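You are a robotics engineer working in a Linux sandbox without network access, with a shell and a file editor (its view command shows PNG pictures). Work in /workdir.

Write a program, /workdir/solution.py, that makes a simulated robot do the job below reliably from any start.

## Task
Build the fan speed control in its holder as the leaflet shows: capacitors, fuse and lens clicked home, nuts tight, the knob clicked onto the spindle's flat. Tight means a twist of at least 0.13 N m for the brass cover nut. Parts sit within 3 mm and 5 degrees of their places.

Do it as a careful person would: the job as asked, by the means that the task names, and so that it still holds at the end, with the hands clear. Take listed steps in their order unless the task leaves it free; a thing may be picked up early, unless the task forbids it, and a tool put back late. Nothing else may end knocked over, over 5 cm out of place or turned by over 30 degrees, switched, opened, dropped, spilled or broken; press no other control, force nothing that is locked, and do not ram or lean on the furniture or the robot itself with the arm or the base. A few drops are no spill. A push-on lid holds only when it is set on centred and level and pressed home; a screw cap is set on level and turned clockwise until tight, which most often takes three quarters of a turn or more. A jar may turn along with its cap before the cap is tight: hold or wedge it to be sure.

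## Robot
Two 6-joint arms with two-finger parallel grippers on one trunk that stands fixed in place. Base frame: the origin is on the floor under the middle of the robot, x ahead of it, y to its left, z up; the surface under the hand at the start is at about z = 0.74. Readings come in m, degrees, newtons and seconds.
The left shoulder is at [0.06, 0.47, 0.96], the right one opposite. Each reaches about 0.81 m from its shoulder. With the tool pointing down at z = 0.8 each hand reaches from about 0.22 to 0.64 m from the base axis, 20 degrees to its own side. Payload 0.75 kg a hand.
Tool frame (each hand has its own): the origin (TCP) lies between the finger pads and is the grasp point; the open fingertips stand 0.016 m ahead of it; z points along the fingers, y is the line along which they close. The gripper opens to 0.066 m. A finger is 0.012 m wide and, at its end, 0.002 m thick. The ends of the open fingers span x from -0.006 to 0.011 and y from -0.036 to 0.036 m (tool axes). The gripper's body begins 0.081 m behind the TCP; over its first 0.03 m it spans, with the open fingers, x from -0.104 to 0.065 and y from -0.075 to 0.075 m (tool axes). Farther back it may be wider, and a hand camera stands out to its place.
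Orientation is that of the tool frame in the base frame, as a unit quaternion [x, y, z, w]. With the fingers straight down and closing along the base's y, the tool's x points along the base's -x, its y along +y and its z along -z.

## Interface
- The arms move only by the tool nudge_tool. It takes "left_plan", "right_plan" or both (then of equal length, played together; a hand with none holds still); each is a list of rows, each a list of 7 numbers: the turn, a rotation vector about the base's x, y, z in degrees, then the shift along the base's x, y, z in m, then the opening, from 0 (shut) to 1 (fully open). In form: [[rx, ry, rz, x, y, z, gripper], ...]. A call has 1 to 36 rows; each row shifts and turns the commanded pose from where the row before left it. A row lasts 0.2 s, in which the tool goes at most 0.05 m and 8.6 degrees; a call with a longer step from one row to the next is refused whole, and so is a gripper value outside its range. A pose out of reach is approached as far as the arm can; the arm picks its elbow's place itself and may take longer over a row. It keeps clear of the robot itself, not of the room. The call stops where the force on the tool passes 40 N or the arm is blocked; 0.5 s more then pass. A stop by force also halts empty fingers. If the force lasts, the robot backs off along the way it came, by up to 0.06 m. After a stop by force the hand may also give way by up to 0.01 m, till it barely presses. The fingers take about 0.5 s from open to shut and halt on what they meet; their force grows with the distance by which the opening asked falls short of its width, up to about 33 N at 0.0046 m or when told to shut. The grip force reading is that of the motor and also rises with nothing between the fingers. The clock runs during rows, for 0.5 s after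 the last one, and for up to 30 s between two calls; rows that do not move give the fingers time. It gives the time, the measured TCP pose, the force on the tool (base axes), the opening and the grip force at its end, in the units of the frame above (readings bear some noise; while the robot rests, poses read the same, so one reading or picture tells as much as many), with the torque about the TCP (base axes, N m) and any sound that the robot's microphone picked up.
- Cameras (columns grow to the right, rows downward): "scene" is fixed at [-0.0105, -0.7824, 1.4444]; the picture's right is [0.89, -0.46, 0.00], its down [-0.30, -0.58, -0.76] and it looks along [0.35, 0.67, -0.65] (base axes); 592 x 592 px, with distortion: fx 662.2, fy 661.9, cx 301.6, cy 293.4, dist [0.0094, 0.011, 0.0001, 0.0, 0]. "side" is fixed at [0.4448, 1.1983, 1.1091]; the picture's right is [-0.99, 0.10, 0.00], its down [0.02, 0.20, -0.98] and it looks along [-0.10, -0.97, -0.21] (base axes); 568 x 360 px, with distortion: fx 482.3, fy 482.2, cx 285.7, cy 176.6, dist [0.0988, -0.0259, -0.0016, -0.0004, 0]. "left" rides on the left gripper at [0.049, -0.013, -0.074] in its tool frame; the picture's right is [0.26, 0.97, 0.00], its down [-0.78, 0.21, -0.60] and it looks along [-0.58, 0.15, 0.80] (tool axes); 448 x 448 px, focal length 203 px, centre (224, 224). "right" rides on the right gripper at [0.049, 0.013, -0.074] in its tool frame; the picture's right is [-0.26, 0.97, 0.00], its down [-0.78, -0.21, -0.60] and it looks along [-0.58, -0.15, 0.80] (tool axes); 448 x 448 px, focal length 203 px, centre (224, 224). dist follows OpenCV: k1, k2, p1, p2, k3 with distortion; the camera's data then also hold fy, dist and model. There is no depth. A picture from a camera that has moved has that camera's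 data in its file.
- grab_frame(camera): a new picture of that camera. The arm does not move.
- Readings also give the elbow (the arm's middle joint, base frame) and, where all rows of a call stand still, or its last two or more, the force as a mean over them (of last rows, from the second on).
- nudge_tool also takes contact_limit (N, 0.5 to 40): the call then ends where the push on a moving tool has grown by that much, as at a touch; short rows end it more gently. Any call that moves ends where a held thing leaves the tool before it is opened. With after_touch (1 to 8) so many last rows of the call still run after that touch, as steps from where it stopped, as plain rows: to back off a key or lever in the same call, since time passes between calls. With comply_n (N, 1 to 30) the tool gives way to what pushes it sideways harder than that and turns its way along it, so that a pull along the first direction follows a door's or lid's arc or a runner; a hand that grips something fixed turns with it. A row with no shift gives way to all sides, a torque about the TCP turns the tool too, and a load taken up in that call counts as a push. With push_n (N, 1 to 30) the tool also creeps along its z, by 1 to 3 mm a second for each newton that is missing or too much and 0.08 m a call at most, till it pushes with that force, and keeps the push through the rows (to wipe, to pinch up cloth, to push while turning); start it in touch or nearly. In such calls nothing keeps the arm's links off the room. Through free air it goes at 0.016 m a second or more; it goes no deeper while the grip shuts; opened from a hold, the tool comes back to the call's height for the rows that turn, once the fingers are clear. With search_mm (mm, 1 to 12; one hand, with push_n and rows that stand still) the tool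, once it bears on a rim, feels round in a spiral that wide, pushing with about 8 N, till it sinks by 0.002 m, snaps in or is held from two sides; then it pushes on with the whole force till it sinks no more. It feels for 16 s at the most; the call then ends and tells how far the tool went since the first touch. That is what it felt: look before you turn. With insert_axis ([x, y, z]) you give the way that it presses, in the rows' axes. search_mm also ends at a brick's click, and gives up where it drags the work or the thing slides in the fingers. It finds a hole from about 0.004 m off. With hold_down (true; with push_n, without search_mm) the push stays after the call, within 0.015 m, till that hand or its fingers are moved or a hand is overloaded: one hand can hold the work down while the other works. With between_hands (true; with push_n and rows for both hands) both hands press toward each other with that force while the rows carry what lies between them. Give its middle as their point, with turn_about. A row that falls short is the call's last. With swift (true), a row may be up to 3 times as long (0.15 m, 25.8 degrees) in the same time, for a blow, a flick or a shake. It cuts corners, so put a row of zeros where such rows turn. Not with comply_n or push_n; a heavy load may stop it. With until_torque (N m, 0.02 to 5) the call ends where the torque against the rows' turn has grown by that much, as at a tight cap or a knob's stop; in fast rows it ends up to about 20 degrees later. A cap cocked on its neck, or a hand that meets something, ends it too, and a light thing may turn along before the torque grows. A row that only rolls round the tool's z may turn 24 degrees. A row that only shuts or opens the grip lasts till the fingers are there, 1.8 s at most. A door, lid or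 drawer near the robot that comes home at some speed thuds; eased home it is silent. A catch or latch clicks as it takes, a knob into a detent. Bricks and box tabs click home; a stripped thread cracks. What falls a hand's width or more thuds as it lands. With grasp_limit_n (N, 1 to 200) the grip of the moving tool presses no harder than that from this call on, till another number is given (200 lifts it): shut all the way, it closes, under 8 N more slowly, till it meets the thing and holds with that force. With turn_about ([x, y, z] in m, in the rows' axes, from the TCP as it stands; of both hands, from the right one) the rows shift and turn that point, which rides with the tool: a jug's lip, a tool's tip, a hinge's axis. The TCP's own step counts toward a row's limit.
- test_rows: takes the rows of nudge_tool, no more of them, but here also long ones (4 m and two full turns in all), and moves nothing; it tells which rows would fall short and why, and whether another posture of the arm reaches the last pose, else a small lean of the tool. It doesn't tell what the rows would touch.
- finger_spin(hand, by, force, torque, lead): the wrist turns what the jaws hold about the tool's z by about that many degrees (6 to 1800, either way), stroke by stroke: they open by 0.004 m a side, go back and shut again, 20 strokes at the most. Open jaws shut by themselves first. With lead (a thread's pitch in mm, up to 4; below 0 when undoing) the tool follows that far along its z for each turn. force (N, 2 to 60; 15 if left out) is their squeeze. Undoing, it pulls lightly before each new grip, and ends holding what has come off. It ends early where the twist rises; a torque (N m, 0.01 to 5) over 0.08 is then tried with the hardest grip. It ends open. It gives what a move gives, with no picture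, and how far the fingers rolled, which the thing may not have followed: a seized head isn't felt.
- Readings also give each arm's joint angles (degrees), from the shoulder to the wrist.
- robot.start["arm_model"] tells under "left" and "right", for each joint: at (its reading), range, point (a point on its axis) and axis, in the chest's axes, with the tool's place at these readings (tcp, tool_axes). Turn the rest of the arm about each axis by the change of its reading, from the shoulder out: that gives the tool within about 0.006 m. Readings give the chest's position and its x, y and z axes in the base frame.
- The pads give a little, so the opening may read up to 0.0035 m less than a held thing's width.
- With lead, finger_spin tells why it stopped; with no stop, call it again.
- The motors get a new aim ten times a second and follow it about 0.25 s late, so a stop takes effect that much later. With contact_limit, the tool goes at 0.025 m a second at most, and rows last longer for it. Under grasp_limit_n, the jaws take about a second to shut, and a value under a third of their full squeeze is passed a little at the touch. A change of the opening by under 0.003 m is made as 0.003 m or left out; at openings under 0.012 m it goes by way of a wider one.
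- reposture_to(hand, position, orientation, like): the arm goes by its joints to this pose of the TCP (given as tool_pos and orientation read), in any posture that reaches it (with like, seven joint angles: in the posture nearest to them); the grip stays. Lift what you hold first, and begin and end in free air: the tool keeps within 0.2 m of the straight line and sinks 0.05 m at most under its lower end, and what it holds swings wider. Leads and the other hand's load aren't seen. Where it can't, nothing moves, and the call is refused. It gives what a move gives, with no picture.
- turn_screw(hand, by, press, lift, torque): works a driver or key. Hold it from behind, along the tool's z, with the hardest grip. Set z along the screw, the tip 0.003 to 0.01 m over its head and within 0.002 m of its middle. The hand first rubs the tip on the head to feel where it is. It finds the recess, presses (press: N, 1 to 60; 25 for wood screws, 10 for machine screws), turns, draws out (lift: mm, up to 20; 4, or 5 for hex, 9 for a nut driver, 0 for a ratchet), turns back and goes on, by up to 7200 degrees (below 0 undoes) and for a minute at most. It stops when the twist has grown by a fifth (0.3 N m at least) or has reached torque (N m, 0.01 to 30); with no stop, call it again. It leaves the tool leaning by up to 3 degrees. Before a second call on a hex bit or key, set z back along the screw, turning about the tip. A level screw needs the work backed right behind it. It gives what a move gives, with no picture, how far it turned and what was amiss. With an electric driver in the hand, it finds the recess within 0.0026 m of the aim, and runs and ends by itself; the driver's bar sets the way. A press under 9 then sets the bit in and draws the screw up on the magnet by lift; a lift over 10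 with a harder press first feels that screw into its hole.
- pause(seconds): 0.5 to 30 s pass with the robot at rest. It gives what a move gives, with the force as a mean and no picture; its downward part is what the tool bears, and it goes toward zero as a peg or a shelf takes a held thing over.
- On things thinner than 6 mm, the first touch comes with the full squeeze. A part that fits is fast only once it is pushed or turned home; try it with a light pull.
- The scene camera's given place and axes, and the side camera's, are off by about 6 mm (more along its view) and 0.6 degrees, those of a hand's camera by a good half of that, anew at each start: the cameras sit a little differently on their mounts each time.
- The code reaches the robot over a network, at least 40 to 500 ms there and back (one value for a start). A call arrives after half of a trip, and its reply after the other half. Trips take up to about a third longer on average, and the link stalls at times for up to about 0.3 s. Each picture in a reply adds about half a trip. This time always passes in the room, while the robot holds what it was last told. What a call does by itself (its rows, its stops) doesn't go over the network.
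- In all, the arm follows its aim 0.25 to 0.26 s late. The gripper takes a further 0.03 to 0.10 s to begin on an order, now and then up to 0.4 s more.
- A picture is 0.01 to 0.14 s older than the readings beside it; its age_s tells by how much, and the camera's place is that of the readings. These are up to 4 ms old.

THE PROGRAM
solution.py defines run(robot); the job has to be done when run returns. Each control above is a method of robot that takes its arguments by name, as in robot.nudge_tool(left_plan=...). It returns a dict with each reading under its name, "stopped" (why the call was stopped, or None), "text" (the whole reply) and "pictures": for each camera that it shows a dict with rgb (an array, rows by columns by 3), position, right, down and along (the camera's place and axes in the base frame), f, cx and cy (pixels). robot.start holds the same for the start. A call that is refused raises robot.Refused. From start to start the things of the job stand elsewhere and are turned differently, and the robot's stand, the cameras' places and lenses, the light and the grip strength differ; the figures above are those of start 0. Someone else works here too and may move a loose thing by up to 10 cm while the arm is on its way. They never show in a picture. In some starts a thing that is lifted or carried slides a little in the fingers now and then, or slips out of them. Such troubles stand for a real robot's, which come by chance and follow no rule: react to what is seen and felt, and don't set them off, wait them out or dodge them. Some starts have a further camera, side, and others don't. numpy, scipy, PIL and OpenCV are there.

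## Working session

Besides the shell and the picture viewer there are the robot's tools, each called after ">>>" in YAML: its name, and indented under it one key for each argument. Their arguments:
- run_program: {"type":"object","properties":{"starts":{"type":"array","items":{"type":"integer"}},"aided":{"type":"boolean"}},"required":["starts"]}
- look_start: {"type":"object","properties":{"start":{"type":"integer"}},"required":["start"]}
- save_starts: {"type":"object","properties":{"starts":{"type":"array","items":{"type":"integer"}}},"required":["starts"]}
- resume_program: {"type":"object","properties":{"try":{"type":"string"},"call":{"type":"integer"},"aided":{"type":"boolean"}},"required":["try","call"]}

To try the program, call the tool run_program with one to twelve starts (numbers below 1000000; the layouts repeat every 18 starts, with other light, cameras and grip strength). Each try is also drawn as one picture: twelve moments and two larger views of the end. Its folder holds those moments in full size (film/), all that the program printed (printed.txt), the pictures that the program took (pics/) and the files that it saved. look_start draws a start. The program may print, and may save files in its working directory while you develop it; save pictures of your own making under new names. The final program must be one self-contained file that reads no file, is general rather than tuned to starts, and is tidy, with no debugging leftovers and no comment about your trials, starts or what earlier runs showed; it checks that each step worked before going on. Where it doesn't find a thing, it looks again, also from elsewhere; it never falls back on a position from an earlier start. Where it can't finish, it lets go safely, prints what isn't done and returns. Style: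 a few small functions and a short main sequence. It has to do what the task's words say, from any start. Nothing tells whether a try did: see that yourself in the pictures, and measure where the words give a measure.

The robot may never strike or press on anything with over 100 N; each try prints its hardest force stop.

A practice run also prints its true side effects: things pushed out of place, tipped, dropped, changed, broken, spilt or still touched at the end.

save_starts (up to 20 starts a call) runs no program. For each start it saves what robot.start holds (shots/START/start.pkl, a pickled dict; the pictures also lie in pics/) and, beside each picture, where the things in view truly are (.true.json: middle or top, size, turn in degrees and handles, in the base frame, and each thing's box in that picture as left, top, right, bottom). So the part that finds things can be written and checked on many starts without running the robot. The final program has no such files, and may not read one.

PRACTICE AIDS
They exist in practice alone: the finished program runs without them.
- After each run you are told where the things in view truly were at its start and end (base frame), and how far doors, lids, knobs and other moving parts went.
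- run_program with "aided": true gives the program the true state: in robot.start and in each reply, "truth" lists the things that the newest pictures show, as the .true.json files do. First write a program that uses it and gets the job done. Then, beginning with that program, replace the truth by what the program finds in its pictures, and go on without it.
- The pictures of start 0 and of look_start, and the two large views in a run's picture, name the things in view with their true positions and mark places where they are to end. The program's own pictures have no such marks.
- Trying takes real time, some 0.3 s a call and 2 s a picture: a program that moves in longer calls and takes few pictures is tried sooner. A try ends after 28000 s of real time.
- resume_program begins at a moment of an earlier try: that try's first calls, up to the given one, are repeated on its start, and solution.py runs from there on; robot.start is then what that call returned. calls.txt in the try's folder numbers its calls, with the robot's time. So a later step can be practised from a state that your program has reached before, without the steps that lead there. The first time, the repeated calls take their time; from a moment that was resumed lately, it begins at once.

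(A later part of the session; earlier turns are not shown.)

```bash
cd /workdir && ls && wc -l src/* && ls runs | tail -8 && head -c 9000 runs/011_start1/printed.txt
```

```text
__pycache__
ba0.py
bb.py
d2.py
dev.py
ds.py
dv.py
fb.py
fb2.py
kc.py
kin0.py
mk
order
pics
py
runs
shots
sim.py
solution.py
specs.py
src
start0
tl.py
tmp
x_arm.py
x_base.py
  181 src/arm.py
  236 src/find.py
   59 src/geo.py
   60 src/kin.py
   54 src/models.py
  129 src/parts.py
  118 src/plan.py
   94 src/room.py
  153 src/setup.py
  115 src/solid.py
  163 src/vision.py
   88 src/work.py
 1450 total
010_start3
010_start4
010_start6
010_start8
010_start9
011_start0
011_start1
011_start4
64
   new key left joints allow a turn about the tool's z of [170.0, -170.0]
   new key right joints allow a turn about the tool's z of [100.0, -240.0]
   new key left_mean force [3.23, -1.96, 1.89]
   new key right_mean force [-2.47, -7.08, -1.61]
   new key taken 
   55 calibration right 9 [ 0.08  0.03  0.06 -0.12 -0.21 -0.39  0.    0.   -0.49  0.41 -0.05  0.11  0.02 -0.07  0.02]
  136 calibration left 9 [-0.26  0.08 -0.31  1.13  1.36 -1.91  2.01 -0.79 -1.89  0.16  0.07 -0.27 -0.07 -0.04 -0.02]
  153 find cover [(0.8, 0.75)]
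  153 find contact disc [(0.81, 0.85)]
  153 find knob [(0.74, 0.31)]
  153 find blue capacitor [(0.71, 0.76)]
  153 find yellow capacitor [(0.76, 0.82)]
  153 find red capacitor [(0.68, 0.82)]
  153 find fuse [(0.68, 0.73)]
  153 find near nut [(0.64, 0.6), (0.7, 0.68)]
  153 find far nut [(0.64, 0.6)]
  153 find spindle []
  153 find lens [(0.69, 0.56)]
  153 find spring [(0.54, 0.24), (0.42, 0.14)]
real 223.93599390983582
  197 inspect blue capacitor 3 0.72 0.77
  197 carry blue capacitor right 33.6 h75 t8 top h-15 t8 top False
  214 approach blue capacitor 0.75 [-0.3   0.21 -0.62  0.25 -0.04  0.51]
  222 at grasp [ 2.    2.    1.77  0.36 -1.06 -0.04]
  223 gripped 32.8 33.6
  225 load blue capacitor 0.76 [-3.83 -0.08  1.8   0.3  -0.23  0.19]
  240 load blue capacitor 0.7 [-0.49 -0.37  0.47  0.23  2.24 -0.11]
  243 put [ 0.58  0.45 -0.78  0.1  -0.17 -0.23]
  259 inspect blue capacitor 3 0.74 0.75
  259 carry blue capacitor left 33.6 h-14 t53 low h0 t38 top True
  271 approach blue capacitor 0.79 [ 0.53  0.42  0.37 -0.18 -0.81  0.46]
  277 at grasp [ 0.4  -0.33  0.21 -0.63  0.31 -0.19]
  278 gripped 32.9 33.6
  280 load blue capacitor 0.74 [-0.31  0.08 -0.64 -0.29  0.39  0.87]
  296 load blue capacitor 0.76 [ 0.03  0.05 -0.12  0.34 -0.45 -0.64]
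  296 assembly 0.68 [-0.16 -0.38 -0.42 -0.09  0.2   0.24]
  304 load blue capacitor 0.74 [-0.03  0.04  0.34 -0.05  0.3   0.05]
  304 assembly 0.69 [-0.01 -0.29 -0.26 -0.06  0.27  0.22]
  312 hover [ 0.77 -0.18  7.52  0.07 -0.15 -0.  ]
  313 down 4.5 [ 1.01 -1.52  5.62 -0.09 -0.55 -0.47] [ 3.6 -4.   2.9]
  314 down 1.5 [ 1.11 -1.21  6.09 -0.1  -0.47 -0.17] [-6.9  6.1  4.5]
  316 down -1.5 [ 1.14 -2.27  5.36 -0.24 -0.51 -0.27] [-4.8  2.5  4.8]
  319 press 4 [ 0.95 -2.33  5.14 -0.8  -0.15  0.06] [ 2.5 -1.2  9.4] [ 0.17 -0.12 -0.23] 32.9 57.97
  322 press 10 [ 0.26 -1.91  5.08 -2.14  0.97  1.2 ] [ 2.4  2.4 14.5] [-0.07 -0.36 -0.35] 32.9 58.84
  326 press 16 [-1.1  -1.46  4.66 -3.4   2.14  2.25] [ 7.2 -3.9 21.1] [ 0.15 -0.24 -0.19] 32.9 59.7
   new key stopped in row 4 (left hand) the force on the tool passed its limit at 40 N (the readings are from after the stop); the commanded pose is now the measured one
   new key stops so far 1, the hardest at 40 N
  327 STOPPED stopped in row 4 (left hand): the force on the tool passed its limit at 40 N (the readings are from after the stop); the commanded pose is now the measured one
  327 SETBACK the left arm was stopped: stopped in row 4 (left hand): the force on the tool passed its limit at 40 N (the readings are from after the stop); the commanded pose is now the measured one
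real 355.53865027427673
```

```bash
cd /workdir && cat src/geo.py src/kin.py src/arm.py
```

```text
from collections import namedtuple
from contextlib import contextmanager
from functools import cached_property
from itertools import product

import numpy as np
import cv2
from scipy.optimize import least_squares
from scipy.spatial import ConvexHull
from scipy.spatial.transform import Rotation

MM = 0.001
X, Y, Z = np.eye(3)


# ---------------------------------------------------------------- poses (4 x 4, single or stacked)

def unit(v):
    return v / np.maximum(np.linalg.norm(v, axis=-1, keepdims=True), 1e-12)


def pose(rotation=np.eye(3), position=np.zeros(3)):
    rotation, position = np.asarray(rotation, float), np.asarray(position, float)
    out = np.zeros(np.broadcast_shapes(rotation.shape[:-2], position.shape[:-1]) + (4, 4))
    out[..., :3, :3], out[..., :3, 3], out[..., 3, 3] = rotation, position, 1
    return out


def shift(position):
    return pose(position=position)


def turn(axis, degrees):
    angle, K = np.radians(np.asarray(degrees, float))[..., None, None], cross_matrix(axis)
    return pose(np.eye(3) + np.sin(angle) * K + (1 - np.cos(angle)) * (K @ K))


def inverse(T):
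    back = np.swapaxes(T[..., :3, :3], -1, -2)
    return pose(back, -(back @ T[..., :3, 3:])[..., 0])


def apply(T, points):
    return points @ np.swapaxes(T[..., :3, :3], -1, -2) + (T[:3, 3] if T.ndim == 2 else T[..., None, :3, 3])


def nudged(T, step):
    """T shifted by step[:3] and turned about its own origin by the rotation vector step[3:]."""
    return pose(Rotation.from_rotvec(step[3:]).as_matrix() @ T[:3, :3], T[:3, 3] + step[:3])


def step_between(A, B):
    between = B[..., :3, :3] @ np.swapaxes(A[..., :3, :3], -1, -2)
    vector = Rotation.from_matrix(between.reshape(-1, 3, 3)).as_rotvec().reshape(between.shape[:-1])
    return np.concatenate([B[..., :3, 3] - A[..., :3, 3], vector], -1)


def cross_matrix(v):
    return np.array([[0, -v[2], v[1]], [v[2], 0, -v[0]], [-v[1], v[0], 0]])


# ---------------------------------------------------------------- arm kinematics

UPPER_ARM, FOREARM, HAND = np.array([0.0595, 0, 0.3]), 0.3, 0.1997
JOINT_AXES = (Z, Y, Y, Z, Y, Z)
JOINT_LOW = np.array([-170, -100, 22, -165, 12, -168.])
JOINT_HIGH = np.array([170, 68, 165, 165, 120, 168.])


def chain(shoulder, q):
    """Frames of the six joints and of the tool at joint angles q (degrees)."""
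    links = (shoulder, 0 * Z, UPPER_ARM, FOREARM * Z, 0 * Z, 0 * Z)
    T, frames = np.eye(4), []
    for k in range(6):
        T = T @ shift(links[k]) @ turn(JOINT_AXES[k], q[..., k])
        frames.append(T)
    return frames + [T @ shift(HAND * Z)]


def jacobian(shoulder, q):
    """Shift and turn of the tool for each radian of each joint."""
    frames = chain(shoulder, q)
    axes = np.array([F[:3, :3] @ a for F, a in zip(frames, JOINT_AXES)])
    levers = frames[6][:3, 3] - np.array([F[:3, 3] for F in frames[:6]])
    return np.c_[np.cross(axes, levers), axes].T


def joints_for(shoulder, T):
    """Joint angles (elbow up, wrist bent down) that give the tool poses T."""
    wrist = T[..., :3, 3] - HAND * T[..., :3, 2] - shoulder
    span, upper = np.linalg.norm(wrist, axis=-1), np.linalg.norm(UPPER_ARM)
    bend = np.arccos(np.clip((span ** 2 - upper ** 2 - FOREARM ** 2) / (2 * upper * FOREARM), -1, 1))
    crank = np.arctan2(UPPER_ARM[0], UPPER_ARM[2])
    lean = np.arccos(wrist[..., 2] / span) - np.arctan2(FOREARM * np.sin(bend), upper + FOREARM * np.cos(bend))
    q0, q1, q2 = np.degrees([np.arctan2(wrist[..., 1], wrist[..., 0]), lean - crank, bend + crank])
    R = inverse(turn(Z, q0) @ turn(Y, q1 + q2)) @ T
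    q3, q4, q5 = np.degrees([np.arctan2(R[..., 1, 2], R[..., 0, 2]), np.arccos(np.clip(R[..., 2, 2], -1, 1)),
                             np.arctan2(R[..., 2, 1], -R[..., 2, 0])])
    return np.stack([q0, q1, q2, q3, q4, q5], -1)


def joint_margin(q):
    return np.minimum(q - JOINT_LOW, JOINT_HIGH - q).min(-1)


def hand_pose(position, heading=0., tilt=0., flip=0.):
    """Tool pose whose fingers point down, tilted toward the heading; flip 180 puts the camera on top."""
    return shift(position) @ turn(Z, heading) @ turn(Y, 180 - np.asarray(tilt, float)) @ turn(Z, flip)


def gravity_load(shoulder, q):
    """Torque (N m) of the arm's own weight on each joint."""
    frames, load = chain(shoulder, q), np.zeros(np.shape(q))
    for link, centre, mass in ((1, (.02, 0, .2), .8), (2, (0, 0, .17), .75), (5, (-.01, 0, .07), .9)):
        point = (frames[link] @ np.r_[centre, 1])[..., :3]
        for k in range(6 if link == 5 else link + 1):
            moment = np.cross(point - frames[k][..., :3, 3], -9.81 * mass * Z)
            load[..., k] += (moment * (frames[k][..., :3, :3] @ JOINT_AXES[k])).sum(-1)
    return load


# ---------------------------------------------------------------- one arm: readings, calibration and moves

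FULL_WIDTH = .0659
# Degrees by which a joint's command must lead it: against sag, and against friction in the way it moves.
SAG, SAG_PER_LOAD = np.array([0, -.14, 0, 0, .05, 0]), np.array([0, -.135, -.165, -.9, -.85, 0])
FRICTION, FRICTION_PER_LOAD = np.array([.26, .09, .05, .25, .2, .4]), np.array([0, .087, .12, 0, 0, 0])
COMPLIANCE = np.array([1.3, .22, .25, 5., 1.5, 5.])
# Likely size of each calibration term: joint offsets, shoulder shift, camera shift and camera turn.
CALIBRATION_SPREAD = np.r_[1, 1, 1, 3.5, 3, 3, [8 * MM] * 3, [.6 * MM] * 3, [.004] * 3]


class Setback(Exception):
    """A step did not work."""


class Arm:
    def __init__(self, robot, side):
        self.robot, self.side, self.sign = robot, side, 1 if side == 'left' else -1
        self.shoulder = np.add(robot.start['arm_model'][side]['point'][1], robot.start['chest position'])
        self.calibration, self.sightings = np.zeros(15), []
        self.opening, self.load, self.table_colour = FULL_WIDTH, None, None
        self.ways, self.trim = np.ones(6), np.zeros((2, 6))
        self.read(robot.start)
        self.aim, self.anchored = self.q, False
        self.mount = inverse(self.reported) @ camera_pose(robot.start['pictures'][side])

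    def read(self, reply):
        """Take in a reply; the joint angles are sharpened by the finer readings of the tool's pose."""
        get = lambda name: np.array(reply[f'{self.side}_{name}'], float)
        self.reported = pose(Rotation.from_quat(get('orientation')).as_matrix(), get('tool_pos'))
        q = get('joint angles')[[0, 1, 3, 4, 5, 6]] * [-self.sign, 1, 1, -self.sign, 1, -self.sign]
        weight = np.repeat([1 / (.06 * MM), 1 / .0008], 3)
        slope = np.radians(jacobian(self.shoulder, q)) * weight[:, None]
        miss = step_between(chain(self.shoulder, q)[6], self.reported) * weight
        self.q = q + np.linalg.solve(slope.T @ slope + np.eye(6) / .04 ** 2, slope.T @ miss)
        self.width, self.force, self.torque = float(get('gripper_width')), get('force'), get('torque')
        self.stopped, self.text = reply['stopped'], reply['text']

    def frames(self, q, calibration=None):
        terms = self.calibration if calibration is None else calibration
        return chain(self.shoulder + terms[6:9], q + terms[:6])

    @property
    def tool(self):
        return self.frames(self.q)[6]

    def camera(self, q, calibration=None):
        terms = self.calibration if calibration is None else calibration
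        return self.frames(q, terms)[6] @ nudged(self.mount, terms[9:])

    def joints(self, T):
        return joints_for(self.shoulder + self.calibration[6:9], T) - self.calibration[:6]

    def recalibrate(self, base, base_spread):
        """Fit the calibration to all sightings of the base; gives the base's pose, corrected within its spread."""
        q, seen, trust = (np.array(part) for part in zip(*self.sightings))
        roots = np.swapaxes(np.linalg.cholesky(trust), 1, 2)
        placed = lambda scaled: base @ shift(np.r_[scaled[15:17], 0] * base_spread) @ turn(Z, scaled[17] * base_spread * 300)

        def misses(scaled):
            steps = step_between(placed(scaled), self.camera(q, scaled[:15] * CALIBRATION_SPREAD) @ seen)
            errors = (roots @ steps[..., None])[..., 0]
            return np.r_[(errors / (1 + (errors ** 2).sum(1, keepdims=True) / 25) ** .25).ravel(), scaled]

        best = least_squares(misses, np.r_[self.calibration / CALIBRATION_SPREAD, 0, 0, 0]).x
        self.calibration = best[:15] * CALIBRATION_SPREAD
        return placed(best)

    def look(self):
        picture = self.robot.grab_frame(camera=self.side)['pictures'][self.side]
        view = View(picture, self.camera(self.q), fingers_at(self.tool, self.width, FINGER_MASKS), self.table_colour)
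        self.table_colour = view.table_colour
        return view

    def lead(self, q, ways):
        """How far the command must lead the joints at q while they move in the given ways."""
        load = gravity_load(self.shoulder, q)
        trim = np.where(ways > 0, self.trim[0], self.trim[1])
        return SAG + SAG_PER_LOAD * load + ways * (FRICTION + FRICTION_PER_LOAD * np.abs(load)) + trim

    def command(self, aims, **options):
        """Send the joint commands as rows of tool steps."""
        for first in range(0, len(aims), 36):
            batch = np.array([self.aim, *aims[first:first + 36]])
            poses = chain(self.shoulder, batch)[6]
            steps = step_between(poses[:-1], poses[1:])
            rows = np.c_[np.degrees(steps[:, 3:]), steps[:, :3], np.full(len(steps), self.opening / FULL_WIDTH)]
            self.read(self.robot.nudge_tool(**{f'{self.side}_plan': rows.tolist()}, **options))
            self.aim = batch[-1]
            if self.stopped:
                self.aim, self.anchored = self.q + self.lead(self.q, 0 * self.ways), False
                raise Setback(f'the {self.side} arm was stopped: {self.stopped}')

    def anchor(self):
        """In free air, tie the commanded pose to a known one."""
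        T = chain(self.shoulder, self.aim)[6]
        self.read(self.robot.reposture_to(hand=self.side, position=T[:3, 3].tolist(),
                                          orientation=Rotation.from_matrix(T[:3, :3]).as_quat().tolist()))
        self.anchored = True

    def follow(self, path, speed=1., push=np.zeros(6), **options):
        """Pass through the joint angles of the path, slowing toward its end; push is added to the command."""
        points = np.array([self.q, *path])
        lengths = np.r_[0, np.cumsum(row_lengths(self.shoulder, points))] / speed
        count = int(lengths[-1] * 1.3 + 2)
        shares = np.sin(np.linspace(0, np.pi / 2, count + 1)[1:] * .8) / np.sin(np.pi * .4)
        rows = np.array([np.interp(shares * lengths[-1], lengths + np.arange(len(points)) * 1e-9, joint)
                         for joint in points.T]).T
        rows[-1], ways, turning_point = points[-1], [], self.q
        for q in rows:
            moved = np.abs(q - turning_point) > .04
            self.ways = np.where(moved, np.sign(q - turning_point), self.ways)
            turning_point = np.where(moved, q, turning_point)
            ways.append(self.ways)
        aims = rows + self.lead(rows, np.array(ways)) + push
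        self.command(cut_into_rows(self.shoulder, self.aim, aims), **options)

    def learn_lead(self, before):
        """After a slow move in free air, correct the lead of the joints that moved."""
        moved = (self.q - before) * self.ways > .1
        error = np.clip(self.aim - self.q - self.lead(self.q, self.ways), -.5, .5)
        self.trim += .6 * moved * error * [self.ways > 0, self.ways < 0]

    def line_to(self, T):
        """Joint angles along the straight way from here to the tool pose T."""
        start, step = self.tool, step_between(self.tool, T)
        count = int(max(np.linalg.norm(step[:3]) / (8 * MM), np.linalg.norm(step[3:]) / .08)) + 1
        return self.joints(np.array([nudged(start, step * (k + 1) / count) for k in range(count)]))

    def glide(self, T, speed=.3):
        before = self.q
        self.follow(self.line_to(T), speed)
        self.learn_lead(before)

    def settle(self, T, point=np.zeros(3), within=(.7, .7, 1.), tries=6):
        """Bring a point of the tool to within so many mm of where the pose T has it."""
        for _ in range(tries):
            step = step_between(self.tool @ shift(point), T @ shift(point))
            if np.linalg.norm(step[:3] / within) < MM and np.linalg.norm(step[3:]) < .025:
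                return True
            slope = np.radians(jacobian(self.shoulder, self.q + self.calibration[:6]))
            slope[:3] -= cross_matrix(self.tool[:3, :3] @ point) @ slope[3:]
            weight = np.r_[3 / MM / np.array(within), [1 / .012] * 3]
            slope, step, cost = slope * weight[:, None], step * weight, np.array([6., 6, 5, 1, 1, .5])
            for _ in range(2):
                move = np.linalg.solve(slope.T @ slope + np.diag(cost ** 2), slope.T @ step)
                cost = np.where((move * self.ways < 0) & (np.abs(move) < [.15, .15, .15, 0, 0, 0]), 100, cost)
            before = self.q
            self.follow([self.q + move], .1)
            self.learn_lead(before)
        return False

    def pushing(self, point, force, torque=np.zeros(3)):
        """What to add to the joint command to press with this force and torque at a point of the tool."""
        wrench = np.r_[force, torque + np.cross(self.tool[:3, :3] @ point, force)]
        return COMPLIANCE * (jacobian(self.shoulder, self.q + self.calibration[:6]).T @ wrench)

    def grip(self, width, **options):
        self.opening = np.clip(width, 0, FULL_WIDTH)
        self.command([self.aim] * 3, **options)


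def row_lengths(shoulder, points):
    """How many rows at full speed each step between the joint angles takes."""
    poses = chain(shoulder, points)[6]
    steps = step_between(poses[:-1], poses[1:])
    return np.max([np.linalg.norm(steps[:, :3], axis=1) / .04, np.linalg.norm(steps[:, 3:], axis=1) / .13,
                   np.abs(np.diff(points, axis=0)).max(1) / 9], axis=0)


def cut_into_rows(shoulder, start, aims):
    points = np.array([start, *aims])
    counts = (row_lengths(shoulder, points) / 1.05).astype(int) + 1
    return np.concatenate([np.linspace(a, b, n + 1)[1:] for a, b, n in zip(points, points[1:], counts)])


def camera_pose(picture):
    left, _, right = np.linalg.svd(np.transpose([picture[axis] for axis in ('right', 'down', 'along')]))
    return pose(left @ right, picture['position'])
```

```bash
cd /workdir && cat src/models.py src/parts.py src/room.py src/setup.py
```

```text
# ---------------------------------------------------------------- the hand, the base and the parts

def finger_shape(side, margin=0.):
    m = margin
    blade = [(x, y, 15.5 + m) for x in (8.25 + m, -1.4 - m) for y in (.1 - m, 2.5 + m)]
    blade += [(19 + m, 4.6 - m, -35), (19 + m, 23 + m, -35), (-24.4 - m, 6.3 - m, -50), (-24.4 - m, 25 + m, -50)]
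    knuckle = [(x, y, z) for y in (5 - m, 30 + m) for x, z in
               ((18, -34), (28 + m, -46), (29 + m, -55), (22, -81), (-20, -81), (-26 - m, -55), (-23, -50))]
    return Shape([Solid(np.multiply(corners, (1, side, 1)), FINGER) for corners in (blade, knuckle)])


def fingers_at(tool, width, shapes):
    return [(shape, tool @ shift(side * width / 2 * Y)) for shape, side in zip(shapes, (-1, 1))]


def pad(x, y, half_x, half_y, paint):
    return block((x - half_x, x + half_x), (y - half_y, y + half_y), (-.1, .04), paint)


def base_shape():
    solids = [block((-54.8, 54.8), (-84.7, 84.7), (-7, 0), BROWN, 2.5), block((-43.5, 45), (7.1, 81.1), (-.1, .02), BOARD),
              pad(28.5, 42, 8.2, 18.2, BLUE), pad(0, 42, 7.2, 16.2, YELLOW), pad(-28.5, 42, 6.7, 14.2, RED),
              pad(0, 71, 17.5, 7.1, WHITE), rod(6.4, (0, 10), BRASS, (0, -38)), rod(2.25, (0, 7), STEEL, (-18.7, -38), 12)]
    for side in (-1, 1):
        sockets = ((28.5, 42 + 12 * side), (0, 42 + 10 * side), (-28.5, 42 + 8 * side), (11 * side, 71))
        solids += [rod(4.05, (0, 7), BRASS, at, 16) for at in sockets]
        solids += [rod(2.15, (0, 36.5), STEEL, (43.6 * side, 8), 12),
                   lathe([(2.45, 36.5), (2.45, 48.5), (1.5, 50.5)], STEEL, (43.6 * side, 8), 12)]
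    return Shape(solids)


def holder_shape():
    solids = [block((-67.5, 67.5), (-97.8, 97.8), (-19, -7), WOOD, 2.5)]
    for side in (-1, 1):
        solids += [block((55.5 * side, 67.5 * side), (-44.7, 44.7), (-7, -2.2), WOOD, 2.5),
                   block((-29.7, 29.7), (85.5 * side, 97.8 * side), (-7, -2.2), WOOD, 2.5)]
    return Shape(solids)


FINGERS = [finger_shape(side) for side in (-1, 1)]
FINGER_MASKS = [finger_shape(side, 1.) for side in (-1, 1)]
BASE, HOLDER = base_shape(), holder_shape()
FIXTURE = Shape(BASE.solids + HOLDER.solids)
TRAY = Shape([block((-75, 75), (-120, 120), (-12, 0), WOOD, 3), block((34, 49), (-13, 112), (0, 8), WOOD, 3),
              block((20, 63), (-54, -38.5), (0, 8), WOOD, 3), block((34, 46), (-99, -87), (0, 10), BARE, 50)]
             + [rod(2, (0, 10), STEEL, (-43, y), 8) for y in (14, 54, 94)])
LEAFLET, ANY_LEAFLET = (Shape([Solid([(x, y, z) for y in (-half, half) for x, z in ((0, 0), (121, 0), (121, 295))], BACKDROP, 6)])
                        for half in (210, 340))
LEAFLET_FOOT = Shape([block((0, 40), (-210, 210), (0, 2), BACKDROP, 99), block((-14, 40), (-240, 240), (0, 1), TABLE, 99)])
HAND_BODY = Shape([block(x, y, z, FINGER, 50) for x, y, z in (
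    ((-104, -58), (-22, 22), (-140, -88)), ((-60, -15), (-22, 22), (-140, -100)), ((-24, 24), (-75, 75), (-102, -81)),
    ((-30, 30), (-42, 42), (-150, -95)), ((20, 65), (-28, 28), (-100, -74)), ((-28, 28), (-32, 32), (-225, -150)))])


# ---------------------------------------------------------------- the parts, their places and ways to hold them

FINGERTIP = np.array([3.4, 0, 15.5]) * MM
UP, FLAT, DOWN = turn(X, [0, 90, 180])


def pinches(centre, axes, width, depths, cost=0., fitting=True):
    """Grasps that close along the axes round the centre, from all sides: (tool pose, width, cost, good for fitting)."""
    rows = []
    for axis, pitch, flip, depth in product(axes, np.arange(0, 360, 7.5), (0, 180), depths):
        across = np.cross(axis, Z) if abs(axis[2]) < .5 else X
        frame = pose(np.c_[across, axis, np.cross(across, axis)], np.multiply(centre, MM))
        tool = frame @ turn(Y, pitch) @ turn(Z, flip) @ shift(depth * MM * Z - FINGERTIP)
        rows.append((tool, width * MM, cost + .1 * (depths[-1] - depth), fitting))
    return rows


def level_axes(angles):
    return [turn(Z, angle)[:3, 0] for angle in angles]


class Part:
    """place: its pose on the base. twins: how many turns about z look alike. entry: mm above its place at which it
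    first meets the rest. press: the force in N that clicks it home, if it clicks."""

    def __init__(self, name, solids, place, twins, rests, grasps, entry, press=0, stops=1, lines=()):
        self.name, self.shape, self.place, self.entry, self.press = name, Shape(solids), place, entry * MM, press
        self.twins, self.rests, self.all_grasps = turn(Z, np.arange(twins) * 360 / twins), rests, grasps
        self.paint, self.stops, self.lines = solids[0].paint, rests[:stops], np.array(lines) * MM
        self.pointed = len(lines) == 1
        self.look_alikes = turn(Z, np.arange(0, 360, 15)) if self.pointed else self.twins

    @cached_property
    def grasps(self):
        """Tool poses, widths, costs and fitness for fitting of the grasps in which only the pads touch the part."""
        tools, widths, costs, fitting = (np.array(column) for column in zip(*self.all_grasps))
        points = apply(inverse(tools), self.shape.skin_points)
        free = HAND_BODY.distance(points).min(1) > 4 * MM
        for finger, side in zip(FINGERS, (-1, 1)):
            free &= finger.distance(points - side * (widths[:, None, None] / 2 + 2.5 * MM) * Y, 2 * MM).min(1) > MM
        return tools[free], widths[free], costs[free], fitting[free]

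    def resting(self, rest, position):
        """Its pose when it rests in this way with its middle above the position."""
        centred = rest @ shift(-self.shape.middle)
        return shift(position - apply(centred, self.shape.corners)[:, 2].min() * Z) @ centred


def at(x, y, z, yaw=0):
    return shift(np.array([x, y, z]) * MM) @ turn(Z, yaw)


def plug_body(paint, width, depth, height, span):
    return [block((-width / 2, width / 2), (-depth / 2, depth / 2), (0, height), paint)] + [
        lathe([(.95, 0), (.95, -5), (.5, -6)], STEEL, (x, 0), 8) for x in (-span / 2, span / 2)]


def pin_lines(span):
    return [((x, 0, -1.8), (x, 0, -5.2)) for x in (-span / 2, span / 2)]


def capacitor(colour, paint, width, depth, height, span, x):
    middle, depths = (0, 0, height / 2), (0, 2, 4.5)
    grasps = pinches(middle, [X], width, depths) + pinches(middle, [Y], depth, depths, .3)
    grasps += pinches((0, 0, height - 6), [Y], depth, depths, .5) + pinches(middle, [Z], height, depths, .5, False)
    return Part(f'{colour} capacitor', plug_body(paint, width, depth, height, span), at(x, 42, 7, 90), 2,
                [FLAT, turn(Y, 90), DOWN], grasps, 6, 25, 2, pin_lines(span))


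def fuse():
    solids = plug_body(WHITE, 33.7, 12.4, 8.8, 22) + [block((-12.8, 12.8), (-3.8, 3.8), (8.8, 20.9), WHITE)]
    grasps = pinches((0, 0, 15.5), [X], 25.6, (0, 2, 4)) + pinches((0, 0, 5.5), [X], 33.7, (0, 2, 4), .2)
    grasps += pinches((0, 0, 15), [Y], 7.6, (0, 2, 4), .3) + pinches((0, 0, 10), [Z], 20.9, (0, 2, 4), .5, False)
    return Part('fuse', solids, at(0, 71, 7), 2, [FLAT, turn(Y, 90), DOWN], grasps, 6, 25, 2, pin_lines(22))


def disc():
    top = (8.3, 8.43)
    solids = [rod(28.1, (0, 8.4), WHITE, sides=40), rod(6.5, top, BARE), rod(2.4, top, BARE, (-19, 0), 12)]
    solids += [rod(3.64, (8.3, 8.7), BRASS, 19 * axis[:2], 16) for axis in level_axes(range(-80, 81, 40))]
    return Part('contact disc', solids, at(0, -38, 0), 1, [UP], pinches((0, 0, 5), level_axes(range(0, 180, 10)), 56.2, (0, 2)), 10)


def spindle():
    solids = [rod(7.9, (8.7, 15.9), BLACK), rod(2.9, (0, 8.7), STEEL, sides=16), rod(2.9, (15.9, 58.5), STEEL, sides=16),
              block((7.4, 22.5), (-3.1, 3.1), (10, 11), BRASS)]
    axes = level_axes(range(0, 180, 15))
    return Part('spindle', solids, at(0, -38, 1.3), 1, [UP] + [turn(X, 96) @ turn(Z, roll) for roll in range(-10, 200, 35)],
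                pinches((0, 0, 28), axes, 5.8, (2, 7)), 8.7)


def spring():
    return Part('spring', [rod(6.2, (0, 15.6), STEEL)], at(0, -38, 17.2), 24, [UP, FLAT],
                pinches((0, 0, 8.5), [X], 12.6, (2, 4.5)) + pinches((0, 0, 7.8), [Z], 15.6, (2, 4.5), .5, False), 42.6)


def cover():
    solids = [block((-55, 55), (-85, 85), (0, 37.8), CREAM, 3), rod(26.8, (37.8, 45.8), CREAM, (0, -38), 40),
              rod(3.3, (45.7, 45.83), BARE, (0, -38), 16), rod(3.7, (37.8, 44.8), CREAM, (12.9, 50.1), 16)]
    solids += [rod(2.8, (37.7, 37.83), BARE, (x, 8), 16) for x in (-44, 44)]
    grasps = sum((pinches((0, -38, 42.7), level_axes([90 + off]), 53.6, (0, 1.5, 3), abs(off) / 30)
                  for off in range(-30, 31, 10)), [])
    return Part('cover', solids, at(0, 0, 0), 1, [UP], grasps, 16)


def nut(name, x):
    solids = [lathe([(8, 11.6), (8.8, 12.6), (8.8, 23), (8, 24)], BRASS), rod(5.45, (0, 11.6), BRASS),
              rod(2.8, (-.03, .1), BARE, sides=12)]
    grasps = pinches((0, 0, 18), [X], 17.6, (2, 4.5, 7)) + pinches((0, 0, 12), [Z], 24, (2, 4.5), .5, False)
    return Part(name, solids, at(x, 8, 37.8), 24, [FLAT, DOWN, UP], grasps, 12.7)


def lens():
    solids = [lathe([(7.9, 0), (7.9, 10.1), (5.1, 13.7)], RED), rod(4, (-.03, .1), BARE, sides=12)]
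    return Part('lens', solids, at(12.9, 50.1, 37.8), 24, [UP, FLAT, DOWN],
                pinches((0, 0, 6.5), [X], 15.8, (0, 2, 4.5)), 7, 25)


def knob():
    solids = [lathe([(15.7, 0), (15.7, 15), (13.7, 17.7)], BLACK, sides=32), block((3, 13.7), (-1.3, 1.3), (17.6, 17.9), WHITE)]
    grasps = pinches((0, 0, 8), level_axes(range(0, 180, 10)), 31.4, (2, 5))
    return Part('knob', solids, at(0, -38, 47), 1, [UP], grasps, 13, 25, lines=[((4.5, 0, 17.9), (12, 0, 17.9))])


PARTS = [capacitor('blue', BLUE, 33.6, 13.5, 23.7, 24, 28.5), capacitor('yellow', YELLOW, 29.8, 11.4, 20.9, 20, 0),
         capacitor('red', RED, 25.7, 10.4, 17.7, 16, -28.5), fuse(), disc(), spindle(), spring(), cover(),
         nut('near nut', -44), nut('far nut', 44), lens(), knob()]


# ---------------------------------------------------------------- what stands where, and ways round it

TABLE_Z, BASE_Z, TRAY_Z = .74, .7595, .752
FINGER_SKINS = [np.r_[Shape(finger.solids[:1]).skin(3.5), Shape(finger.solids[1:]).skin(8)] for finger in FINGERS]
BODY_SKIN = HAND_BODY.skin(13)
UNEXPLORED = Shape([block((0, 1000), (-1000, 1000), (0, 75), TABLE, 500)])
WALL = Shape([block((121, 300), (-900, 900), (0, 900), BACKDROP, 500)])


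class Room:
    def __init__(self, robot):
        self.arms = [Arm(robot, 'right'), Arm(robot, 'left')]
        self.things, self.inland, self.fitted = {}, None, set()

    def pose_of(self, name):
        return self.things[name][1]

    @contextmanager
    def careful(self):
        """Keep well above the table while it isn't known what stands on it."""
        self.things['unexplored'] = (UNEXPLORED, shift(TABLE_Z * Z))
        try:
            yield
        finally:
            del self.things['unexplored']

    def prepare(self, views, *left_out):
        """Tell the views which things they should show, except those left out."""
        for view in views:
            things = [thing for name, thing in self.things.items() if name not in left_out + ('unexplored',)]
            view.expect(things, BACKDROP if 'table' in self.things else TABLE)
        return views

    def clearance(self, arm, q, width, load=None, ignore=(), far=.025):
        """Least distance, up to far, from the hand, its forearm and its load to all else, for each set of joints."""
        frames = arm.frames(np.atleast_2d(q))
        skins = [skin + side * width / 2 * Y for skin, side in zip(FINGER_SKINS, (-1, 1))] + [BODY_SKIN]
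        local = np.concatenate(skins + ([apply(load[1], load[0].skin_points)] if load else []))
        forearm = apply(frames[2], np.outer([.15, .2, .25, .3], Z))
        points = np.concatenate([apply(frames[6], local), forearm], 1).reshape(-1, 3)
        slack = np.tile(np.r_[np.interp(-local[:, 2], [.02, .08], [0, 3 * MM]), [.03] * 4], len(forearm))
        distance, floor = np.minimum(points[:, 2] - TABLE_Z - slack, far), points[:, 2] - slack - far
        for name, (shape, T) in self.things.items():
            if name not in ignore and name != 'table':
                corners = apply(T, shape.corners)
                near = np.flatnonzero(floor < corners[:, 2].max())
                for k, (low, high) in enumerate(zip(corners.min(0)[:2], corners.max(0))):
                    near = near[np.abs(points[near, k] - (low + high) / 2) < (high - low) / 2 + slack[near] + far]
                gaps = shape.distance(apply(inverse(T), points[near]), slack[near] + far) - slack[near]
                distance[near] = np.minimum(distance[near], gaps)
        return distance.reshape(len(forearm), -1).min(1)

    def route(self, arm, goal, ignore=()):
        """Joint angles that lead to the goal clear of everything, or None."""
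        check = lambda q: self.clearance(arm, q, arm.opening if arm.load is None else arm.width, arm.load, ignore)
        ends = np.array([arm.q, goal])
        end_room, end_points = check(ends), arm.frames(ends)[6][:, :3, 3]
        lifts = sorted(product((0, 7, 15, 28, 45), repeat=2), key=sum)
        for lift, tuck in [(lift, tuck) for tuck in (0, .5, 1) for lift in lifts]:
            vias = ends - np.outer(lift, np.eye(6)[1])
            vias[:, 1:3] += tuck * ([-15, 115] - vias[:, 1:3])
            corners = np.array([ends[0], *vias, ends[1]])
            path = np.concatenate([np.linspace(a, b, int(n * 4) + 2)[1:] for a, b, n in
                                   zip(corners, corners[1:], row_lengths(arm.shoulder, corners))])
            away = np.linalg.norm(arm.frames(path)[6][:, None, :3, 3] - end_points, axis=2)
            needed = np.minimum((end_room - 2 * MM + .2 * away).min(1), 14 * MM)
            if (check(path[::4]) >= needed[::4]).all() and (check(path) >= needed).all():
                return path
        return None

    def travel(self, arm, goal, ignore=()):
        path = self.route(arm, goal, ignore)
        if path is None:
            raise Setback(f'no free way for the {arm.side} arm')
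        arm.follow(path, 1. if arm.load is None else .7)
        if not arm.anchored:
            arm.anchor()

    def park(self, arm):
        self.travel(arm, arm.joints(hand_pose([.26, .42 * arm.sign, 1.02], -15 * arm.sign)))

    def take_turn(self, arm):
        """Clear the other arm out of the way."""
        other = self.arms[arm is self.arms[0]]
        if other.tool[1, 3] * other.sign < .38 or other.tool[2, 3] < .98:
            self.park(other)


def strain(q):
    """How near joint angles come to their limits; infinite beyond them."""
    margin = np.minimum(q - JOINT_LOW, JOINT_HIGH - q)
    return np.where(margin.min(-1) > 0, np.exp(-margin.clip(0) / 10).sum(-1), np.inf)


# ---------------------------------------------------------------- getting to know the hands and the table

CHART_STEP = 3 * MM
CHART = np.stack(np.meshgrid(np.arange(.12, .9, CHART_STEP), np.arange(-.75, .75, CHART_STEP), indexing='ij'), -1)


def chart(views, paints, height):
    """Maps from above of how much the plane at this height looks like each paint, and of where it was seen."""
    points = np.dstack([CHART, np.full(CHART.shape[:2], height)])
    total = 0
    for view in views:
        pixels = view.project(points)
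        layers = np.dstack([sample(view.likeness(paint), pixels) for paint in paints] + [np.ones(pixels.shape[:2])])
        weight = (.3 / np.linalg.norm(points - view.camera[:3, 3], axis=2)) ** 3 * view.inside(pixels)
        total = total + layers * (sample(view.unexplained(paints[0]), pixels) * weight)[..., None]
    return np.float32(total / np.maximum(total[..., -1:], .4))


def spot(views, shape, paints, height, yaws, where=1):
    """The level pose at which the shape's top view best matches the charts, and the share of it that does."""
    maps = chart(views, paints, height) * np.atleast_3d(where)
    half = int(np.linalg.norm((shape.high - shape.low)[:2]) / 2 / CHART_STEP) + 6
    grid = np.dstack([*np.mgrid[-half:half + 1, -half:half + 1] * CHART_STEP, np.full((2 * half + 1,) * 2, -50.)])
    middle = shift(shape.middle * [1, 1, 0])
    top = cast([(shape, inverse(middle))], 50 * Z, unit(grid.reshape(-1, 3)))[1].reshape(grid.shape[:2])
    masks = np.float32([top == paint for paint in paints])
    stamps = np.dstack([mask - (cv2.dilate(mask, np.ones((9, 9))) - mask) * .7 for mask in masks])
    maps = np.pad(np.float32(maps[..., :-1] - .15 * maps[..., -1:]), ((half, half), (half, half), (0, 0)))
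    best = (-np.inf,)
    for yaw in yaws:
        turned = cv2.warpAffine(stamps, cv2.getRotationMatrix2D((half, half), float(yaw), 1), top.shape)
        scores = cv2.matchTemplate(maps, turned, cv2.TM_CCORR)
        best = max(best, (scores.max(), yaw, np.unravel_index(scores.argmax(), scores.shape)))
    return shift(np.r_[CHART[best[2]], height]) @ turn(Z, best[1]) @ inverse(middle), best[0] / masks.sum()


def find_mount(arm, views):
    """Fit the camera's place on the hand to the fingers' edges in (view, opening) pairs."""
    tool, eye = arm.tool, (arm.tool @ arm.mount)[:3, :3]
    blades = []
    for view, width in views:
        view.camera, view.hiders = tool @ arm.mount, []
        blades.append(Shape([Solid(finger.solids[0].corners / MM + side * width / 2 / MM * Y, FINGER)
                             for finger, side in zip(FINGERS, (-1, 1))]))
    fits = [refine([view for view, _ in views], blades, shift(depth * MM * eye[:, 2]) @ tool, spread(8, .25),
                   (16, 11, 7, 4, 3, 2, 1.5), tool) for depth in (-8, 0, 8)]
    best = max(fits, key=lambda fit: fit.share)
    arm.mount = inverse(best.pose) @ tool @ arm.mount
    return best.share


def sight_base(room, arm, base_spread, yaws):
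    """Look at the base and, if it shows well, improve the arm's calibration with it."""
    view = arm.look()
    guess, match = spot([view], FIXTURE, (BROWN, BOARD, WOOD), BASE_Z, yaws)
    T, information, share, _ = refine([view], FIXTURE, guess, spread(15, 4), (12, 9, 6, 4, 3, 2, 1.5, 1.5))
    report('sight', arm.side, match, share, view=view, T=T)
    if match < .2 or share < .4:
        return False
    trust = np.linalg.inv(np.linalg.inv(information + spread(15, 4)) + np.linalg.inv(spread(.4, .15)))
    arm.sightings.append((arm.q, inverse(view.camera) @ T, trust))
    base = arm.recalibrate(room.pose_of('base') if 'base' in room.things else guess, base_spread)
    room.things['base'] = (FIXTURE, base)
    return True


def lookouts(arm, target, distance, headings, tilts, flips, row=-.45):
    """Tool poses from which the camera has the target at this distance, in the free part of its picture."""
    heading, tilt, flip = np.array(list(product(headings, tilts, flips)), float).T
    return hand_pose(target, heading, tilt, flip) @ shift(-apply(arm.mount, distance * unit(np.array([0, row, 1]))))


def first_look(room, arm):
    """Find the base and the camera's place on the hand, from well above the table."""
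    for x, y, tilt in ((.3, .02, 15), (.38, .02, 25), (.28, .15, 5), (.33, -.1, 20), (.4, .2, 20)):
        room.travel(arm, arm.joints(hand_pose([x, y * arm.sign, 1.], 0, tilt)))
        if not arm.sightings:
            views = []
            for width in (.03, FULL_WIDTH):
                arm.grip(width)
                views.append((arm.look(), arm.width))
            share = find_mount(arm, views)
            for view, _ in views: report('mount', arm.side, share, step_between(MOUNT0[arm.side], arm.mount) * 1e3, view=view, mount=MOUNT0[arm.side])
        if sight_base(room, arm, .05 if arm is room.arms[0] else 0, range(-180, 180, 6)):
            return
    raise Setback('the base is not to be seen')


def calibrate(room, arm):
    """Look at the base from postures that differ as much as they can."""
    base = room.pose_of('base')
    yaw = np.degrees(np.arctan2(base[1, 0], base[0, 0]))
    poses = np.concatenate([lookouts(arm, base[:3, 3], distance, range(-90, 91, 15), (10, 25, 40, 55), (0, 180), -.55)
                            for distance in (.2, .25)])
    q = arm.joints(poses)
    q = q[(strain(q) < .6) & (poses[:, 2, 3] > .85)]
    q = q[room.clearance(arm, q, FULL_WIDTH) > 18 * MM]
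    tour = [arm.q]
    for _ in range(8):
        gaps = np.linalg.norm((q[:, None] - tour) * [2, 1, 1, 1, 1.5, .4], axis=2).min(1)
        tour.append(q[gaps.argmax()])
    for goal in sorted(tour[1:], key=lambda q: abs(q[5] - arm.q[5])):
        room.travel(arm, goal)
        sight_base(room, arm, .05 if arm is room.arms[0] else 0, yaw + np.arange(-8, 9, 4))


def look_at(room, arm, target, distance, unlike=(), row=-.45):
    """A picture of the target from as straight above as the arm can, or from a new side; None if out of reach."""
    poses = lookouts(arm, target, distance, range(-180, 180, 15), range(0, 56, 9), (0, 180), row)
    q = arm.joints(poses)
    sights = unit(target - (poses @ arm.mount)[:, :3, 3])
    cost = strain(q) + 2 * (1 + sights[:, 2]) + np.abs(q - arm.q).max(1) / 250
    for view in unlike:
        cost += 3 * np.exp(-(np.linalg.norm(sights - unit(target - view.camera[:3, 3]), axis=1) / .45) ** 2)
    for k in np.argsort(cost)[:60]:
        if np.isfinite(cost[k]) and room.clearance(arm, q[k], arm.opening, arm.load)[0] > 10 * MM:
            room.take_turn(arm)
            if room.route(arm, q[k]) is not None:
                room.travel(arm, q[k])
                return arm.look()
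    return None


def survey(room, arm):
    """Pictures of the arm's half of the table."""
    views = []
    for k, across in enumerate((.02, .17, .32, .47)):
        for ahead in (-.11, .05)[::(-1) ** k]:
            view = look_at(room, arm, room.pose_of('base')[:3, 3] + [ahead, across * arm.sign, 0], .22)
            views += [view] if view else []
    return views


def get_to_know(room):
    """Calibrate both arms on the base, and find the furniture and the parts."""
    views = []
    with room.careful():
        for arm in room.arms:
            arm.anchor()
        for arm in room.arms:
            room.take_turn(arm)
            first_look(room, arm)
            room.things['leaflet'] = (ANY_LEAFLET, room.pose_of('base') @ shift([.08, 0, TABLE_Z - BASE_Z]))
            calibrate(room, arm)
            report('calibration', arm.side, len(arm.sightings), arm.calibration * np.r_[[1] * 6, [1e3] * 6, [57] * 3], cal=arm.calibration, mount=arm.mount, base=room.pose_of('base'))
            views += survey(room, arm)
    del room.things['leaflet']
    map_furniture(room, views)
    for part in sorted(PARTS, key=lambda part: -np.prod(np.sort(np.ptp(part.shape.solids[0].corners, axis=0))[1:])):
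        find_among(room, views, part)
    for view in views: report('survey', view=view)
```

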